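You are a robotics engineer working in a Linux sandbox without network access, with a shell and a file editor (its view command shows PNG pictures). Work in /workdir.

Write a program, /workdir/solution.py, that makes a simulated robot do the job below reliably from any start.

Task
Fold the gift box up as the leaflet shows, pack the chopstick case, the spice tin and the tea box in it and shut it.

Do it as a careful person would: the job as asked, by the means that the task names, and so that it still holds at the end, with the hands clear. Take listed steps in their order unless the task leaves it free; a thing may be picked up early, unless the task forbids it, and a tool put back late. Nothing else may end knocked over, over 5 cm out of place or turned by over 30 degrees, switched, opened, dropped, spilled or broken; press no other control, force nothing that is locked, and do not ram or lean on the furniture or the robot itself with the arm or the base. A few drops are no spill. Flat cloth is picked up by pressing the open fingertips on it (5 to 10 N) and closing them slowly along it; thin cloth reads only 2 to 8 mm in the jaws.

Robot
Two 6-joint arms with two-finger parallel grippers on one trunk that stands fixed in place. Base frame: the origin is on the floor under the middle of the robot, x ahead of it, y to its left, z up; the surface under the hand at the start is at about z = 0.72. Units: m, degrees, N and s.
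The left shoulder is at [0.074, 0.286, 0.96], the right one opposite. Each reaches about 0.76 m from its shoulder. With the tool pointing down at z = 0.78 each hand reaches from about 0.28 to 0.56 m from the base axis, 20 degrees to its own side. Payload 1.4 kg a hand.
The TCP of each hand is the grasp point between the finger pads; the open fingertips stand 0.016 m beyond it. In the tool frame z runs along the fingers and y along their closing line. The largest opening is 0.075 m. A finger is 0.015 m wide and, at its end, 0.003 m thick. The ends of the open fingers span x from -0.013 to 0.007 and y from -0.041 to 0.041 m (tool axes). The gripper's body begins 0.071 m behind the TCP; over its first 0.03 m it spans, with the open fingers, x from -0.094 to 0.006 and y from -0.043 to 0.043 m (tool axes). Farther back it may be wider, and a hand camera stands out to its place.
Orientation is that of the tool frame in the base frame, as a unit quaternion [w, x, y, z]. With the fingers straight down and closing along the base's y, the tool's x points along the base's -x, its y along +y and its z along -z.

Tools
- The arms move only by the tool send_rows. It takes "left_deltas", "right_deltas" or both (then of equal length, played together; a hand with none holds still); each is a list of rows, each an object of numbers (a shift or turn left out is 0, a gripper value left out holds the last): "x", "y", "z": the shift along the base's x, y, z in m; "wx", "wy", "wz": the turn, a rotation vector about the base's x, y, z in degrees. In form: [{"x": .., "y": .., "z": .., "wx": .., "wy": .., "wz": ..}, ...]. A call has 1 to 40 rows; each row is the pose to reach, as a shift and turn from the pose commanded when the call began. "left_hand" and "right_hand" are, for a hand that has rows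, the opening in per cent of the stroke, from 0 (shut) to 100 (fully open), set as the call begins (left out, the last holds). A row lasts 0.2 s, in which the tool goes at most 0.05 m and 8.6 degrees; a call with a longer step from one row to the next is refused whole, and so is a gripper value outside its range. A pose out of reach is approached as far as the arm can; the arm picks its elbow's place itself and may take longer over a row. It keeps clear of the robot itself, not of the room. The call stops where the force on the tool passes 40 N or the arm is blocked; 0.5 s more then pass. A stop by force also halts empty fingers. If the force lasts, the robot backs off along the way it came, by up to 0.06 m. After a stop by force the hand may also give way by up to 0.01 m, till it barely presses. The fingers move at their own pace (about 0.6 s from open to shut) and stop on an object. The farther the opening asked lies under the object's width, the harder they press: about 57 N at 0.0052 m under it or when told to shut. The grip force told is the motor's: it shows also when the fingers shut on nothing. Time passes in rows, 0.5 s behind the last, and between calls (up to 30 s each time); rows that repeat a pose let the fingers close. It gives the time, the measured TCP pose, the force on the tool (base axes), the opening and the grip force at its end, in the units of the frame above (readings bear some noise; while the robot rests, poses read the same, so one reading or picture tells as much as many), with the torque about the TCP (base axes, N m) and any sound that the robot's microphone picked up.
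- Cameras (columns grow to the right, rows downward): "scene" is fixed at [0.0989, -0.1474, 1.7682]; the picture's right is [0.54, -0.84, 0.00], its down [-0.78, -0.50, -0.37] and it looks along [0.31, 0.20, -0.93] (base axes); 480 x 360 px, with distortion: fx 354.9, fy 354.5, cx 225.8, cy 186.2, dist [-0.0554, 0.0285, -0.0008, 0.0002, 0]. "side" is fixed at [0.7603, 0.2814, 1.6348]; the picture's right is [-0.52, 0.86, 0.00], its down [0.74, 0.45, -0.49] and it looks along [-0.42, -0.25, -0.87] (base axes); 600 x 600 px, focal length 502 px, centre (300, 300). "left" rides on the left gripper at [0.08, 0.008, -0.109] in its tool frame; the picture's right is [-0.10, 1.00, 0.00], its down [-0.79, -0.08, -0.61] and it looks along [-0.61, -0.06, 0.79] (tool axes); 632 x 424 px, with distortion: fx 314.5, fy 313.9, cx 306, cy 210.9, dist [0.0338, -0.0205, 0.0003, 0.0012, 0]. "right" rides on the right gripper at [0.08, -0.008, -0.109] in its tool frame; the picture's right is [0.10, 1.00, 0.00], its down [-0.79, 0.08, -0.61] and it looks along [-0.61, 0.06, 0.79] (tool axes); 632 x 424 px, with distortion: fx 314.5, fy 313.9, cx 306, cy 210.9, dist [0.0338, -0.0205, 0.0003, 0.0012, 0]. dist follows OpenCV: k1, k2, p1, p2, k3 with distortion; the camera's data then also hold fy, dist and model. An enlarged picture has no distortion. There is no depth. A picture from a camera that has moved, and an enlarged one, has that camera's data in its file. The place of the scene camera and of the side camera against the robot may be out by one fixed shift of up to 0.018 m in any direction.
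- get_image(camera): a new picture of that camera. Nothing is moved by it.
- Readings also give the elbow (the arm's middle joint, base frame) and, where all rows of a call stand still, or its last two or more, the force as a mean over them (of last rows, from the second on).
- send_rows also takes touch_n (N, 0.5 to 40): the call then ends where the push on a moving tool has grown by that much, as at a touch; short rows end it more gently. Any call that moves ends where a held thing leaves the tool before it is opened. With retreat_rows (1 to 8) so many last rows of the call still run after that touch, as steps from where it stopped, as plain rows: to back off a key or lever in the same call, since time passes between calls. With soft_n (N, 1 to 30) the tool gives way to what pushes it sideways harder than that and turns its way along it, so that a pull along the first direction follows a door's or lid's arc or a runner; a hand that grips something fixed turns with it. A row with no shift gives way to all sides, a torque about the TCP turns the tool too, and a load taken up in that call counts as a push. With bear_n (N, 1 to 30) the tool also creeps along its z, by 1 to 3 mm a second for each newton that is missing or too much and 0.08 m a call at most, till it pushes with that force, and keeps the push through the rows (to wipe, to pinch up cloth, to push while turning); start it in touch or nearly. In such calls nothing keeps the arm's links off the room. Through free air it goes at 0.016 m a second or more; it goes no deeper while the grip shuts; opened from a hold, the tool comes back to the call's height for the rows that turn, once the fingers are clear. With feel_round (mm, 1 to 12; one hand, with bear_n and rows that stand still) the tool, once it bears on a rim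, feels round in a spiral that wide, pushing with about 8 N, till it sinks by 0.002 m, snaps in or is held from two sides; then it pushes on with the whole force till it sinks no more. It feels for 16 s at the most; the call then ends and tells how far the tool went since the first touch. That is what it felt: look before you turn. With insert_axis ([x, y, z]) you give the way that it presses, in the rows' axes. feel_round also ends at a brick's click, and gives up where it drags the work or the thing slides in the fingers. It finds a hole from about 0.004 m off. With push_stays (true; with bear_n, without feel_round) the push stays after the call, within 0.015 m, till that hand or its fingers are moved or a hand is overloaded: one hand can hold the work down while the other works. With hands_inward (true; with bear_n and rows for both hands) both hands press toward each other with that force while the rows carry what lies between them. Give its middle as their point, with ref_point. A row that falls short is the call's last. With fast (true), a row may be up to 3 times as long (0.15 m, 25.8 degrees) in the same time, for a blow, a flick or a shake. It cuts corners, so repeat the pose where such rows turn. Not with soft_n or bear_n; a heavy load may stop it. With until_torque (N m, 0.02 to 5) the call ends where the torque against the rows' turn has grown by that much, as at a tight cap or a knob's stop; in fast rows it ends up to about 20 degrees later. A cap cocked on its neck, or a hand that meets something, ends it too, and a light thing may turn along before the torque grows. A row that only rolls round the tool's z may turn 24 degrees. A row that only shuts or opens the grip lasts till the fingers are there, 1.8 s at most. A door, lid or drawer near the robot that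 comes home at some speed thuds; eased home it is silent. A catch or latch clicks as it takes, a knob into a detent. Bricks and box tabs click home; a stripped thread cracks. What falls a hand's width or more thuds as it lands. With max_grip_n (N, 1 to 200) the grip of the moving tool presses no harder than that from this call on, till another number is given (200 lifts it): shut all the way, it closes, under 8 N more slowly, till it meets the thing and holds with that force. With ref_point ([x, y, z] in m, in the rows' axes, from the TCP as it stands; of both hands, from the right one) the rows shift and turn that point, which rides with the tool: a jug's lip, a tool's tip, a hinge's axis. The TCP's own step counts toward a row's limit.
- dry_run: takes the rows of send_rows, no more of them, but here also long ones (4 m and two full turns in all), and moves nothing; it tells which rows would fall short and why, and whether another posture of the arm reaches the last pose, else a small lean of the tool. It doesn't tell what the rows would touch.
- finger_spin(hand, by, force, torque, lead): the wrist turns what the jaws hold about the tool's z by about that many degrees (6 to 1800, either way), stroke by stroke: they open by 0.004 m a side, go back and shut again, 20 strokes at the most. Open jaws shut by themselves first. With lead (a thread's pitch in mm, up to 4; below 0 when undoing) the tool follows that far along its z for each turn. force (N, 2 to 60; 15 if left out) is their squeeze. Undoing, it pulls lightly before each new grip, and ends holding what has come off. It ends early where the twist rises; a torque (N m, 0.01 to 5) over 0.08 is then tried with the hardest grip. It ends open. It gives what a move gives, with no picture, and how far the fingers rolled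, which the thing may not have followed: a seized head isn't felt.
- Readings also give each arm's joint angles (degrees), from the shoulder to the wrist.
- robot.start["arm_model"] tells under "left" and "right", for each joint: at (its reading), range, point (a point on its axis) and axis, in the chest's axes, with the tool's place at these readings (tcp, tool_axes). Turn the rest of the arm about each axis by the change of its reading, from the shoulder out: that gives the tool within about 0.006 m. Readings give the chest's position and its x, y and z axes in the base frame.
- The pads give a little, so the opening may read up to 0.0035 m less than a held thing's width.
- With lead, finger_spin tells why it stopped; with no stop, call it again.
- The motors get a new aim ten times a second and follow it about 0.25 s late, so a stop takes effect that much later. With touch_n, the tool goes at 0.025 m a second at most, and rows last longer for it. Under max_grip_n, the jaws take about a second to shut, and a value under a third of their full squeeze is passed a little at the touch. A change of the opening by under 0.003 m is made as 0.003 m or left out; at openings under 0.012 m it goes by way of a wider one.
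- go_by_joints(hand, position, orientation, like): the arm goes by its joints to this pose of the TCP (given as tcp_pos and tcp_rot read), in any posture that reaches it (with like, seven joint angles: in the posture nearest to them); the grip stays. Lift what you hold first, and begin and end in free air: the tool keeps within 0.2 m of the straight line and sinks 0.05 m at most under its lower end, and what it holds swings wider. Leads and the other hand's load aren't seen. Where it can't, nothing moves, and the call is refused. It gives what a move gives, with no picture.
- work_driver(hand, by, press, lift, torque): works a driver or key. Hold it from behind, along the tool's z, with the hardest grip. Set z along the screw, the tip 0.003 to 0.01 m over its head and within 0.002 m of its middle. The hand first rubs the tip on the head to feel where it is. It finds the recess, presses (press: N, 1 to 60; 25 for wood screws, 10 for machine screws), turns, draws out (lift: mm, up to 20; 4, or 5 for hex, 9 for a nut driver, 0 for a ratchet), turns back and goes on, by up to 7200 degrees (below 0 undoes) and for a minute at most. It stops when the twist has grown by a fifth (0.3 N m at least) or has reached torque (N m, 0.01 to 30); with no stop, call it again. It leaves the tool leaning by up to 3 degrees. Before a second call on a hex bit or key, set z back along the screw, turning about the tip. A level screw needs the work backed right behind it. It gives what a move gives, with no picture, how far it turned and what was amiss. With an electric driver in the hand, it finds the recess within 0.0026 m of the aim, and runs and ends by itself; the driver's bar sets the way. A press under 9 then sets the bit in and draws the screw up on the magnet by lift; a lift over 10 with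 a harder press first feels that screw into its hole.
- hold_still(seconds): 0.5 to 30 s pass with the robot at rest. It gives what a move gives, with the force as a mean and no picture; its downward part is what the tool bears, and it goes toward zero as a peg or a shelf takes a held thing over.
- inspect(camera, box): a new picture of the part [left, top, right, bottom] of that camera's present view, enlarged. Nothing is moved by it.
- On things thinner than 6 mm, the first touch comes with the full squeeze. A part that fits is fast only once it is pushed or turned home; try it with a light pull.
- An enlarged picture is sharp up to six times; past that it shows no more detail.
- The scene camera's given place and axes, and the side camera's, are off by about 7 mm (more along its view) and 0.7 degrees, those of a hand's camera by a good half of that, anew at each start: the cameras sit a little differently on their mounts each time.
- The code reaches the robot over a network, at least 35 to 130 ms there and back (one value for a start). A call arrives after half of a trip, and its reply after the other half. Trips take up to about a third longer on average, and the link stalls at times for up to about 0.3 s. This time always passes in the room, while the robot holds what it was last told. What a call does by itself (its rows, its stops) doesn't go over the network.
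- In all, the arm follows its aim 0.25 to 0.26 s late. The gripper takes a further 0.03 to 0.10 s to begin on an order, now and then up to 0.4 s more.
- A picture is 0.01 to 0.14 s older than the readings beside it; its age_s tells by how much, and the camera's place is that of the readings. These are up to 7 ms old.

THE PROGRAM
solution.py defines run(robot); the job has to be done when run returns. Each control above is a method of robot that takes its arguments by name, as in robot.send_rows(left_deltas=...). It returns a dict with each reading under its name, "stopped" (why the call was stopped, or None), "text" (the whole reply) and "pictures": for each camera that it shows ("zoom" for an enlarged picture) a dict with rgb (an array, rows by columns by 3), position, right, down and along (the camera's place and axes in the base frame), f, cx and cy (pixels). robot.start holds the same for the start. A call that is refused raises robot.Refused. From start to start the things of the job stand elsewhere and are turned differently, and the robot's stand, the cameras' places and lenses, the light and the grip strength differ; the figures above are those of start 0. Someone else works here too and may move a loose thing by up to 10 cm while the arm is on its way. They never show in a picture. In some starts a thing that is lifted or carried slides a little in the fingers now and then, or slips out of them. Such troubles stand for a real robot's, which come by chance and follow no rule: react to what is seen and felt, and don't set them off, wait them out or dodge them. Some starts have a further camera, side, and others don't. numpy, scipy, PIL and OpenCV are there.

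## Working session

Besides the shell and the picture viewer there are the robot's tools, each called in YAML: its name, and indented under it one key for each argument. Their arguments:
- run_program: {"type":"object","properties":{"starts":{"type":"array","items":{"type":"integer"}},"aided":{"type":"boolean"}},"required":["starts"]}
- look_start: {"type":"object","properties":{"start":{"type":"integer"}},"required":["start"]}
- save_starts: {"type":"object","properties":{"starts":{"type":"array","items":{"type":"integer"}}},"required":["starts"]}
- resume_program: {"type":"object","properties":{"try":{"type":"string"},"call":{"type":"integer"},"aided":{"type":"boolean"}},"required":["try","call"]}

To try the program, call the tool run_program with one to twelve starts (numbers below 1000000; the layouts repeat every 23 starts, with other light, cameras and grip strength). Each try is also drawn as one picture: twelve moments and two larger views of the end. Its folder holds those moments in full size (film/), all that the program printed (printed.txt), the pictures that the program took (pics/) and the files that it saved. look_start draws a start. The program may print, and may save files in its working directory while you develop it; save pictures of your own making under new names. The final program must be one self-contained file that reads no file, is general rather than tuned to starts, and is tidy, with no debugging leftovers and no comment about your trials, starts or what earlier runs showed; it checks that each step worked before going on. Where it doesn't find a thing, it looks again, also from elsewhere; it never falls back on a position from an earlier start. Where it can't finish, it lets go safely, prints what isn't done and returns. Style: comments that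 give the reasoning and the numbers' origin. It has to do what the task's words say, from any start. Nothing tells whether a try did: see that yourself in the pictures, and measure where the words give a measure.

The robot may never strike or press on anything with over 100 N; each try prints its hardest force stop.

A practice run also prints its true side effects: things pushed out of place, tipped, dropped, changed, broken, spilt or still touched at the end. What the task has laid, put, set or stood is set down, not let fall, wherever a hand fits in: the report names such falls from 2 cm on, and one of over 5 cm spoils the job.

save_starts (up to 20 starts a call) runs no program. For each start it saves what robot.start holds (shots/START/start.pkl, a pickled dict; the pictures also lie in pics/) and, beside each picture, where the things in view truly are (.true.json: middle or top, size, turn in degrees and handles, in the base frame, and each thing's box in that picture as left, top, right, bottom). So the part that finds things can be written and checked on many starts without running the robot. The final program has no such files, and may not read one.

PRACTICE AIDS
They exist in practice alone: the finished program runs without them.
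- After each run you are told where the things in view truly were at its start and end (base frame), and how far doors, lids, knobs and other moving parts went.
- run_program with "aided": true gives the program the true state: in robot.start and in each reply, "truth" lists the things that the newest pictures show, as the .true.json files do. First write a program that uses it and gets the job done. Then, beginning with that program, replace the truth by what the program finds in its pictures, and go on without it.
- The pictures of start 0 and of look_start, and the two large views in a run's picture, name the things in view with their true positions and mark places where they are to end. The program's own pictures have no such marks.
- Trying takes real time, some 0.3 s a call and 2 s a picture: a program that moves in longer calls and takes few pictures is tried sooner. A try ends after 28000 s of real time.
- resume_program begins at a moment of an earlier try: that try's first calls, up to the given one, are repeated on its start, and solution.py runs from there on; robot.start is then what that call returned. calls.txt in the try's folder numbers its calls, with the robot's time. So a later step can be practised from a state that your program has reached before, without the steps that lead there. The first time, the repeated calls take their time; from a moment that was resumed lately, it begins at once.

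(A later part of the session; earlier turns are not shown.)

```bash
cd /workdir; src/l "under|up L|open L"
```

```text
== 087_start11
#224 locate 206 0.58 err [-0.4 0. 0.3] bw 78/68 lfe 95/89
#234 clamped L [-87 10 9] e[1 1 2] w1 R [161 108 100] e[1 3 0]
#235 locate 275 0.91 err [-0. -0.5 -0.1] lbe 84/90
#245 in L [-88 8 7] e[1 -1 0] w1 R [73 -3 39] e[-7 0 0] w36
36 0 10 38 10 [0, 6]
46 0 10 38 10 [10, 10]
46 0 10 34 10 [12, 14]
36 4 10 38 10 [4, 10]
28 0 10 44 10 [9, 14]
36 0 10 46 10 [13, 10]
36 0 10 34 -3 [-1, 5]
right hand would fall short: row 1 (row 1: the arm would meet the other arm; short by 0.006 m and 1.0 degrees; another posture of the arm reaches the last pose)
[('run', 1555), ('side', 1322), ('say', 1551)] KeyError()
```

```bash
cd /workdir && wc -l src/*.py && cat src/mk && cat src/ed.py
```

```text
   85 src/a_geometry.py
   95 src/b_shapes.py
  209 src/c_vision.py
  145 src/d_arm.py
  104 src/dbg.py
  294 src/e_rig.py
    7 src/ed.py
  149 src/f_goods.py
   14 src/fake.py
  451 src/g_job.py
   20 src/off.py
   12 src/t1.py
   21 src/t2.py
   14 src/t3.py
   18 src/t4.py
   31 src/t5.py
   18 src/t6.py
   10 src/t7.py
   19 src/t8.py
   15 src/x.py
   23 src/x2.py
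 1754 total
#!/usr/bin/env python3
# mk [RUN_startN/cp_name] [last step] : writes x.py and builds.  env SHOW=a,b AID=1
import sys,os
A=lambda f,*x:'; '.join('g.attempt(g.%s%s)'%(f,', %r'%v if v else '') for v in x or [0])
S=[('cal',A('survey')),('edges',A('edges')),('walls',A('walls')),('ears',A('ears',-1,1)),('side',A('side',1)),('sides',A('side',-1)),('pack',A('pack','spice tin','tea box','chopstick case')),('wings',A('wing',1,-1)),('tuck',A('tuck')),('shut',A('shut'))]
a=sys.argv[1:]; N=[n for n,_ in S]; cp=a.pop(0).split('/') if a and '/' in a[0] else None
L=['AID = %s'%os.environ.get('AID',0),'SHOW = %r'%os.environ.get('SHOW','').split(','),'@guarded','def run(robot):',("    g = restore(robot, '%s/cp_%s.pkl')" if '_' in cp[0] else "    g = resume(robot, '%s', '%s')")%tuple(cp) if cp else '    g = fresh(robot)']
L+=["    %s; checkpoint(g, '%s')"%(c,n) for n,c in S[N.index(cp[1])+1 if cp else 0:N.index(a[0])+1 if a else None]]
open('/workdir/src/x.py','w').write('\n'.join(L)+'\n'); os.system('/workdir/src/b')
def sub(f,a,b):
    import glob; f=glob.glob('/workdir/src/'+f+('_*.py' if len(f)==1 else '.py'))[0]
    s=open(f).read(); assert s.count(a)==1,(f,a,s.count(a)); open(f,'w').write(s.replace(a,b))
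def redef(f,name,new):
    import glob,re; f=glob.glob('/workdir/src/'+f+('_*.py' if len(f)==1 else '.py'))[0]; s=open(f).read()
    m=re.search(r'^( {0,4})def %s\(.*\n((\1 .*)?\n)*'%name,s,re.M); old=m[0]; tail=len(old)-len(old.rstrip('\n'))
    open(f,'w').write(s.replace(old,new.strip('\n')+'\n'*tail if new else ''))
```

```bash
cd /workdir && sed -n 1,330p src/g_job.py
```

```text
class Job(Packer):
    def at(self, p, lean, camera, pad=(0,)):
        z = rotm(np.cross(vec(*lean), UP)) @ -UP
        return self.box.T @ pose(mm(*p), axes(z, vec(*camera))) @ pose(-mm(*pad))

    def push(self, *force):
        return self.box.T[:3, :3] @ vec(*force)

    def expect(self, angles):
        self.box = self.box.posed(angles=angles)

    def require(self, least, *panels):
        for panel in panels:
            if self.box.angle[panel] < least:
                raise Failed(f'the {panel} is folded by only {self.box.angle[panel]:.0f} degrees')

    def rise(self, a, z):
        self.move({a: [a.wanted, raised(a.wanted, TABLE + z - a.wanted[2, 3])]})

    def let_go(self, a):
        self.move({a: a.wanted})
        self.set_jaws(a, .03)
        self.rise(a, .085)

    def withdraw(self):
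        for a in self.both:
            if gap(a.wanted, a.park)[0] > .01:
                self.move({a: a.tip})
                if a.load and a.width > a.load.width - .006:
                    self.put(a, a.source, .025)
                a.load = None
                self.set_jaws(a, a.width + .012)
                with contextlib.suppress(Failed):
                    self.move({a: raised(a.wanted, .03) @ pose(-.03 * UP)}, .08)
        self.park()

    def attempt(self, step, *arguments):
        for tries_left in 3, 2, 1, 0:
            try:
                return step(*arguments)
            except Failed as reason:
                print(f'{step.__name__}: {reason}')
                self.withdraw()
                if not tries_left or step.__name__ in ('side',):
                    raise
                if self.box.T is not None:
                    self.study()

    def survey(self):
        self.find_blank()
        for name in GOODS:
            with contextlib.suppress(Failed):
                self.find(name)
        for a in self.both:
            self.calibrate(a)

    def presser(self, a, p):
        out = a.outward(p)
        lean = np.interp(norm(out), (.38, .5), (0, .3)) * unit(out) + (0, .1 * a.s, 0)
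        return pose(p, axes(lean - UP, vec(0, -a.s)))

    def drag(self):
        self.clear()
        s = np.sign(self.box.T[1, 1])
        goal, flat = pose(self.site + mm(0, -35 * s), axes(UP, vec(s))), self.box.posed(np.eye(4))
        spots = table_grid(mm(0, 80, 2), (.2, .18), .02).reshape(-1, 3)
        for angle in range(0, 360, 45):
            spots = spots[abs(flat.hit(UP, spots + .013 * vec(*cos_sin(angle)) - UP) - 1) < .002]
        for _ in range(8):
            self.study()
            start = self.box.T
            if np.less(gap(start, goal), (.015, 5)).all():
                return
            here, there = (apply(T, mm(0, 45)) for T in (start, goal))
            for share in 1, .75, .5, .3, 0:
                tracks = np.array([apply(pose((there - here) * t) @ turn(here, rotv(goal @ inv(start)), share * t)
                                         @ start, spots) for t in np.linspace(0, 1, 7)])
                room = {}
                for a in self.both:
                    out = a.outward(tracks)
                    room[a] = np.min([.21 - out[..., 1] * a.s, out[..., 0] - .19, .5 - norm(out, axis=2),
                                      tracks[..., 0] - self.bounds[0] - .03], (0, 1))
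                if min(map(max, room.values())) > 0:
                    break
            paths = {}
            for a in self.both:
                track = tracks[:, room[a].argmax()]
                poses = [self.presser(a, p) for p in track]
                ways = np.gradient(track, axis=0)
                forces = 8 * (.45 * ways / (norm(ways, axis=1, keepdims=True) + 3e-4) - UP)
                paths[a] = [(poses[0], -8 * UP), *zip(poses, forces), (poses[-1], -8 * UP), poses[-1],
                            raised(poses[-1], .04)]
                self.reach(a, raised(poses[0], .02), 0)
            log('drag', rotv(goal @ inv(start))[2], share, *[spots[r.argmax()][:2] * 1e3 for r in room.values()])
            self.recheck()
            self.move({a: path[0][0] for a, path in paths.items()}, .04, rest=0)
            self.move(paths, .08)
            self.box = self.box.posed(pose(there - here) @ turn(here, rotv(goal @ inv(start)), share) @ start)
        raise Failed('the flat box does not follow the hands')

    def raise_edge(self, lifter, panel, x, hinge, length):
        holder, out, camera = self.arm[-lifter.s], vec(0, np.sign(hinge)), vec(-np.sign(self.box.T[1, 1]))

        def finger(r, z):
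            return self.at(vec(x, hinge, z) + (r + 3) * out, 10 * out - 6 * camera, camera - .1 * out, (4,))

        def held(shift, z):
            return self.at(vec(x, hinge, z) + (shift - 85) * out, 40 * out, camera)

        def force(outward, up):
            return self.push(*outward * out + up * UP)

        for press in 13, 13, 15, 11, 13:
            self.reach(holder, held(0, 15), 0)
            self.reach(lifter, finger(length + 5, 20), 0)
            self.recheck()
            foot = finger(length + 5, 0)
            self.move({holder: [held(0, 2), (held(0, 2), force(0, -7))], lifter: [foot, (foot, force(0, -8))]}, .03)
            self.move({holder: [(held(8, 2), force(7, -9)), (held(8, 2), force(press - 1, -22))]}, .015)
            self.move({lifter: [(foot, force(-press, up)) for up in (-8, -6, -4, -2, 0)]})
            self.move({lifter: [(finger(length * c + 4, length * n + 1), force(-press * c, 2 - press * n))
                                for c, n in map(cos_sin, (*range(0, 24, 2), 33, 44, 55))]}, .03)
            say(self, 'lifted')
            self.move({holder: (held(8, 2), force(0, -10)), lifter: [lifter.wanted, finger(length + 15, length)]}, .06)
            self.rise(holder, .02)
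            self.measure(lifter, (0, hinge), {panel: range(0, 71, 5)})
            if self.box.angle[panel] > 14:
                return
        raise Failed(f'the {panel} slips off the finger')

    def edges(self):
        self.drag()
        s = np.sign(self.box.T[1, 1])
        if self.box.angle['tuck flap'] < 14:
            self.raise_edge(self.arm[-s], 'tuck flap', 0, 227.6, 55.2)
        if self.box.angle['front wall'] < 14:
            self.raise_edge(self.arm[s], 'front wall', 28 * s, -56, 61.6)

    def walls(self):
        if self.box.angle['back wall'] < 45:
            self.edges()
        s = np.sign(self.box.T[1, 1])
        front, back = self.arm[s], self.arm[-s]

        def finger(y, z, lean):
            return self.at((20 * s, y, z), (0, lean), (-s,), (-2,))

        def behind(w, r, angle, lean=45):
            c, n = cos_sin(angle)
            return finger(w * (56 + r * c + 4 * n), r * n - 4 * c, -w * np.interp(angle, (95, 130), (lean, 36)))

        self.reach(back, finger(29, 15, -40), 0)
        self.reach(front, finger(-140, 40, 45), 0)
        self.recheck()
        self.move({back: [finger(29, 2, -40), (finger(29, 2, -40), -10 * UP)]}, .03)
        self.move({front: [behind(-1, 80, 8), behind(-1, 52, 12)] + [behind(-1, 50, d) for d in range(25, 146, 20)]
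                   + [(behind(-1, 50, 145), -7 * UP)]}, .08)
        self.move({back: [back.wanted, raised(back.wanted, .07), finger(310, 50, -45)]})
        self.move({back: [behind(1, 250, 2.6), behind(1, 204, 3), behind(1, 200, 15)]}, .08)
        self.move({back: [behind(1, 200, d) for d in range(30, 121, 15)]}, .12, rest=12)
        say(self, 'arc')
        self.move({back: [behind(1, 200, d) for d in range(105, 44, -15)] + [behind(1, 130, 25, 66)]})
        self.move({back: behind(1, 50, 42, 66)}, .08)
        say(self, 'low')
        self.move({back: [behind(1, 50, 55, 55)] + [(behind(1, 50, d), self.push(0, *cos_sin(d + 90)) * 3)
                                                    for d in range(70, 146, 15)] + [(behind(1, 50, 145), -7 * UP)],
                   front: [(front.wanted, self.push(0, force, -7)) for force in (0, 2, 3, 3, 3, 2, 1, 0)]}, .06)
        say(self, 'over')
        self.call('hold_still', seconds=12)
        for a, w, y in (back, 1, 180), (front, -1, -110):
            self.move({a: [behind(w, 50, d) for d in range(145, 84, -15)] + [finger(y, 65, -45 * w)]}, .08)
        self.expect({'front wall': 88, 'back wall': 78, 'lid': -4})
        self.study()
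        self.require(65, 'front wall', 'back wall')

    @property
    def stand(self):
        return pose((max(self.bounds[0] + .08, self.home[0] + .405), *self.site[1:]), rotm(-90 * UP))

    def shift(self):
        goal = self.stand
        for _ in range(5):
            if np.less(gap(self.box.T, goal), (.015, 4)).all():
                return
            options, start = [], self.box.T
            for a in self.both:
                clearance = self.gauge(a, 0)
                for side in -1, 1:
                    grip, track = inv(start) @ self.at((25 * side, -56, 42), (0,), (side,)), []
                    for t in np.linspace(0, 1, 11):
                        B = blend(start, goal, t)
                        if (a.room(B @ grip) < 8 or a.outward(B[:3, 3]) @ B[:3, 1] < 0
                                or clearance(a.solve(B @ grip)[0])[2] < 0):
                            break
                        track.append(B @ grip)
                        options.append((len(track), -abs(a.solve(track[0])[0] - a.q).max(), a, track, grip))
            *_, a, track, grip = max(options, key=lambda option: option[:2])
            self.park(self.arm[-a.s])
            self.reach(a, raised(track[0], .045), .045)
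            self.recheck()
            self.move({a: track[0]}, .08)
            self.grip(a, 12)
            self.move({a: track}, .1, 30)
            say(self, 'shifted %s %d' % (a.hand, len(track)))
            self.let_go(a)
            self.box = self.box.posed(track[-1] @ inv(grip))
            self.study()
        raise Failed('the box does not follow the hand')

    def pinch_over(self, a, panel, hinge, attitude, fold=165):
        frame = self.box.frames()[panel]

        def behind(angle, width, r=35, force=0):
            c, n = cos_sin(angle)
            p = mm(*hinge) + mm(a.s * (r * c + 2 * n), 0, r * n - 2 * c - width / 2)
            return frame @ pose(p, attitude), force * frame[:3, :3] @ (-a.s * n, 0, max(c, 0))

        self.reach(a, behind(-22, 42, 70)[0], .042)
        self.move({a: [behind(-32, 42, 44), behind(0, 42, 38)]
                   + [behind(angle, 42, force=2) for angle in (25, 50, 75, 95, 115)]}, .06)
        say(self, 'round', at=(0, .05, .08))
        self.confirm(a, 12)
        for angle in 132, 148, fold:
            width = 35 * cos_sin(angle)[1] + 2
            self.move({a: behind(angle, width, force=2)}, .08, jaws={a: width / 1e3}, squeeze=200,
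                      rest=10 * (angle == fold))
        say(self, 'pinch', at=(0, .05, .08))
        self.move({a: behind(140, 28)}, .1, jaws={a: .028}, rest=0)
        self.move({a: [behind(115, 45), behind(90, 45), behind(50, 45, 50)]}, .08, jaws={a: .045})

    def back_ear(self, a):
        s, wall = a.s, self.box.frames()['back wall']

        def behind(angle, r=35):
            (c, n), t = cos_sin(angle), np.interp(angle, (40, 160), (0, 1))
            way = vec(*cos_sin(20 * t)) * (-s, 1, 0)
            return pose(apply(wall, mm(s * (88.4 + r * c + 4 * n), 90 - 18 * t, r * n - 5 * c - 3)),
                        rotm(self.push(10)) @ self.at((0,), (57 - 9 * t) * way, -way)[:3, :3])

        back = pose(self.push(0, .025))
        self.reach(a, back @ behind(0, 75), 0)
        self.move({a: [back @ behind(0, 41), behind(0, 39)] + [behind(d) for d in range(20, 81, 20)]}, .06)
        say(self, 'half')
        self.confirm(a, 15)
        self.move({a: [behind(d) for d in range(100, 161, 20)]}, .08, rest=15)
        say(self, 'ear')
        self.move({a: [behind(135), behind(110), behind(85), behind(30, 90)]}, .08)

    def ears(self, s):
        a, holder = self.arm[s], self.arm[-s]
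        front, back = (f'{SIDE[s]} {end} ear' for end in END.values())

        def inside(y, z):
            return self.astride((-35 * s, y, z), 36)

        def hold(y):
            self.rise(holder, .014)
            self.move({holder: [inside(y, 11), inside(y, 4), (inside(y, 4), -20 * UP)]}, .03)
            self.locate()

        self.shift()
        self.reach(holder, inside(10, 75), .054)
        self.recheck()
        self.move({holder: [inside(10, 75), inside(10, 14)]})
        if self.box.angle[back] < 78:
            hold(28)
            self.back_ear(a)
            self.expect({back: 88})
        if self.box.angle[front] < 78:
            hold(-12)
            self.pinch_over(a, 'front wall', (88.4 * s, -87), axes((-.8 * s, .6, 0), vec(0, 1)))
            self.expect({front: 90})
        self.rise(holder, .075)
        self.measure(a, (70 * s, 0, 50), {front: range(-10, 121, 5)}, {back: range(-10, 121, 5)})
        self.require(78, front, back)

    def astride(self, p, pitch, lean=0):
        return self.at(p, (lean,), (0, -1)) @ turn(vec(0), vec(0, 1), -pitch)

    def clamp(self, s):
        a, holder = self.arm[s], self.arm[-s]

        def end(z):
            return self.astride((-88.4 * s, 10, z), 36)

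        def prod(x, y, z):
            return self.at((x * s, y, z), (-55 * s,), (s,))

        self.shift()
        self.reach(holder, end(78), .04)
        self.recheck()
        self.move({holder: [end(78), end(14)]}, .1)
        self.move({holder: [end(5), (end(3), -10 * UP)]}, .03, jaws={holder: .025})
        if self.box.angle[f'{SIDE[-s]} inner wall'] > 80:
            self.move({holder: end(7)})
            return self.grip(holder, 45)
        self.reach(a, prod(66, -95, 40), 0)
        self.move({a: [prod(66, -60, 40), prod(66, -85, 40)]}, .05)
        self.reach(a, prod(116, 145, 100))
        self.move({a: prod(116, 88, 100)}, .06)
        self.move({holder: end(7)})
        self.grip(holder, 45)
        self.move({a: [prod(116, 105, 100), prod(160, 105, 100)]})
        self.expect({'front wall': 87, 'back wall': 87})
        say(self, 'clamped')

    def side(self, s):
        a, holder = self.arm[s], self.arm[-s]

        def finger(x, z, lean, width=0):
            return self.astride((x * s, -3, z), 34, -lean * s) @ pose(mm(0, -s * width / 2))

        def behind(r, angle, width=0):
            c, n = cos_sin(angle)
            return finger(90.7 + r * c + 4 * n, r * n - 4 * c, 45, width)

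        def over(angle, width, lean):
            (c, n), r = cos_sin(angle), np.interp(angle, (60, 180), (26, 42))
            return (finger(89 - r * n + 3 * c, 63 + r * c + 2 * n, lean, width),
                    90 / r * self.push(-s * max(c, 0), 0, -n))

        def jaws(x, z, lean):
            return self.astride((x * s, 10, z), 38, lean * s)

        self.clamp(s)
        self.locate()
        self.reach(a, behind(155, 8), 0)
        level = holder.wanted
```

```bash
cd /workdir && sed -n 330,451p src/g_job.py
```

```text
        level = holder.wanted
        self.move({holder: (turn(apply(self.box.T, mm(-91 * s)), self.box.T[:3, 1], -8 * s) @ level, -4 * UP)}, spin=10)
        self.move({a: behind(113, 8)}, .06)
        self.move({holder: (level, -12 * UP), a: behind(113, 12)}, spin=10)
        self.move({a: [behind(113, 20), behind(113, 30), behind(113, 40)]}, .06)
        self.move({a: behind(113, 45, 42)}, jaws={a: .042}, squeeze=200, rest=2)
        say(self, 'under')
        self.move({a: [behind(*m, 42) for m in ((108, 60), (94, 75), (88, 85), (88, 93))]}, .08)
        say(self, 'up')
        self.move({a: [over(25, 42, 45), over(45, 42, 45), over(65, 42, 42), over(80, 42, 31)]}, .05)
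        say(self, 'open')
        self.confirm(a, 15)
        self.move({a: [over(98, 42, 21), over(115, 42, 14)]}, .05)
        self.confirm(a, 15)
        self.move({a: over(135, 36, 0)}, .08, jaws={a: .036})
        say(self, 'in')
        self.confirm(a, 12)
        self.move({a: jaws(70, 14, 4)}, .05, jaws={a: .044})
        self.confirm(a, 12)
        self.move({a: jaws(78, 10, 6)}, .03, jaws={a: .027})
        self.heard.clear()
        self.move({a: jaws(89, 12, 6)}, .03, jaws={a: 0}, squeeze=30, rest=6)
        say(self, 'shut')
        self.confirm(a, 12)
        self.expect({f'{SIDE[s]} {part}': 90 for part in ('outer wall', 'wall top', 'inner wall')})
        self.let_go(holder)
        self.park(holder)
        T, axis = self.astride((88.4 * s, 12, 8), 38), self.push(0, -s)
        for lean in 9, 12, 15, 18:
            if self.heard.count('click') < 2:
                self.move({a: (turn(apply(self.box.T, mm(85 * s, 0, 35)), axis, lean) @ T, -15 * UP, 1.4 * axis)},
                          spin=15, squeeze=25, rest=3)
                say(self, 'pry')
                self.confirm(a, 25)
        self.move({a: [(T, -15 * UP), T]}, spin=15)
        if self.heard.count('click') < 2:
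            raise Failed('the tabs have not clicked')
        self.expect(dict.fromkeys(('front wall', 'back wall', *(f'{SIDE[s]} {end} ear' for end in END.values())), 90))
        with contextlib.suppress(Failed):
            self.locate()
            self.move({a: self.stand @ inv(self.box.T) @ a.tip}, .05)
        self.let_go(a)
        self.study()

    def on_tuck(self, a, back=0, *angles):
        frame = self.box.posed(angles=dict(zip(('lid', 'tuck flap'), angles))).frames()['tuck flap']
        return frame @ pose(mm(48 * a.s, 262, .8), axes((-.8 * a.s, -.6, 0), vec(0, 1))) @ pose(-back * UP)

    def hold_tuck(self, a, squeeze):
        self.shift()
        self.reach(a, self.on_tuck(a, .05), .05)
        self.recheck()
        self.move({a: [self.on_tuck(a, .05), self.on_tuck(a)]}, .08)
        self.grip(a, squeeze)

    def wing(self, s):
        a, holder, wing = self.arm[s], self.arm[-s], f'{SIDE[s]} lid wing'
        self.hold_tuck(holder, 20)
        self.move({holder: (holder.wanted, -8 * UP)})
        self.pinch_over(a, 'lid', (82.6 * s, 178), axes((-.94 * s, -.34, 0), vec(0, -1)))
        self.expect({wing: 90})
        self.move({holder: holder.wanted})
        self.set_jaws(holder, .04)
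        self.move({holder: self.on_tuck(holder, .05)}, .1)
        self.measure(a, (70 * s, 30, 120), {wing: range(-10, 121, 5)})
        self.require(85, wing)

    def tuck(self):
        a = self.arm[1]
        self.hold_tuck(a, 45)
        lid, tuck = self.box.angle['lid'], self.box.angle['tuck flap']
        path = [self.on_tuck(a, 0, *angles) for angles in np.linspace((lid, tuck), (lid - 8, 105), 18)]
        path = [(T, -4 * UP) for T in itertools.takewhile(lambda T: a.room(T) > 3, path)]
        self.move({a: path}, spin=25, rest=40)
        say(self, 'twist %d' % len(path), at=(0, 0, .1), size=.34)
        self.move({a: path[:9:-1] + [self.on_tuck(a, 0, lid, 66)]}, spin=25)
        self.set_jaws(a, .024)
        self.move({a: a.wanted @ pose(-.06 * UP)}, .1)
        self.expect({'tuck flap': 55})
        self.measure(a, (0, 30, 150), {'lid': range(-20, 21, 4), 'tuck flap': range(15, 76, 10)}, lean=.8)
        self.require(40, 'tuck flap')

    def shut(self):
        a = self.arm[1]

        def touch(panel, r, lid, tuck, pitch, pad, force):
            R = rotm(pitch * self.box.T[:3, 0]) @ self.at((0,), (-35,), (1,))[:3, :3]
            p = apply(self.box.posed(angles={'lid': lid, 'tuck flap': tuck}).frames()[panel], mm(0, 227.6 + r))
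            return pose(p, R) @ pose(-mm(2, pad)), -force * UP

        def face(lid, tuck, width, force):
            return touch('tuck flap', 36, lid, tuck, max(lid - 33, 0), width / 2 + 1, force)

        def top(lid, pitch, width, force):
            return touch('lid', -35, lid, 0, pitch, -width / 2, force)

        def follow(width, *path):
            self.move({a: list(path)}, .04, 20, jaws={a: width / 1e3}, squeeze=10)
            say(self, 'close', at=(0, 0, .1), cam='side', size=.34)
            self.confirm(a, 16)

        if self.box.angle['lid'] < 25:
            self.shift()
        lid, tuck = self.box.angle['lid'], self.box.angle['tuck flap']
        self.reach(a, (face(lid, tuck - 25, 56, 0) if lid < 70 else top(60, 0, 48, 0))[0], .056)
        self.recheck()
        try:
            if lid < 70:
                ridge = min(lid + 4, 45)
                follow(56, *(face(*m) for m in np.linspace((lid, tuck, 56, 0), (ridge, 112, 56, 2), 8)))
                follow(47, face(ridge, 113, 47, 1.5))
                follow(38, *(face(angle, 115, 38, 1.5) for angle in (ridge, ridge + 1, *np.linspace(ridge + 2, 65, 9))))
                follow(38, top(70, 20, 38, 2), top(74, 0, 38, 2))
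            follow(48, top(80, 0, 48, 3), top(86, 0, 48, 4), top(92, 0, 48, 6))
            self.call('hold_still', seconds=10)
            self.move({a: [a.wanted, raised(a.wanted, .05)]}, .05)
            self.expect({'lid': 90, 'tuck flap': 90})
        except Failed as reason:
            print(f'shut: {reason}')
            self.withdraw()
        self.measure(a, (0, -20, 60), {'lid': range(-10, 91, 5), 'tuck flap': (60, 90)}, lean=.8)
        self.require(84, 'lid')
```

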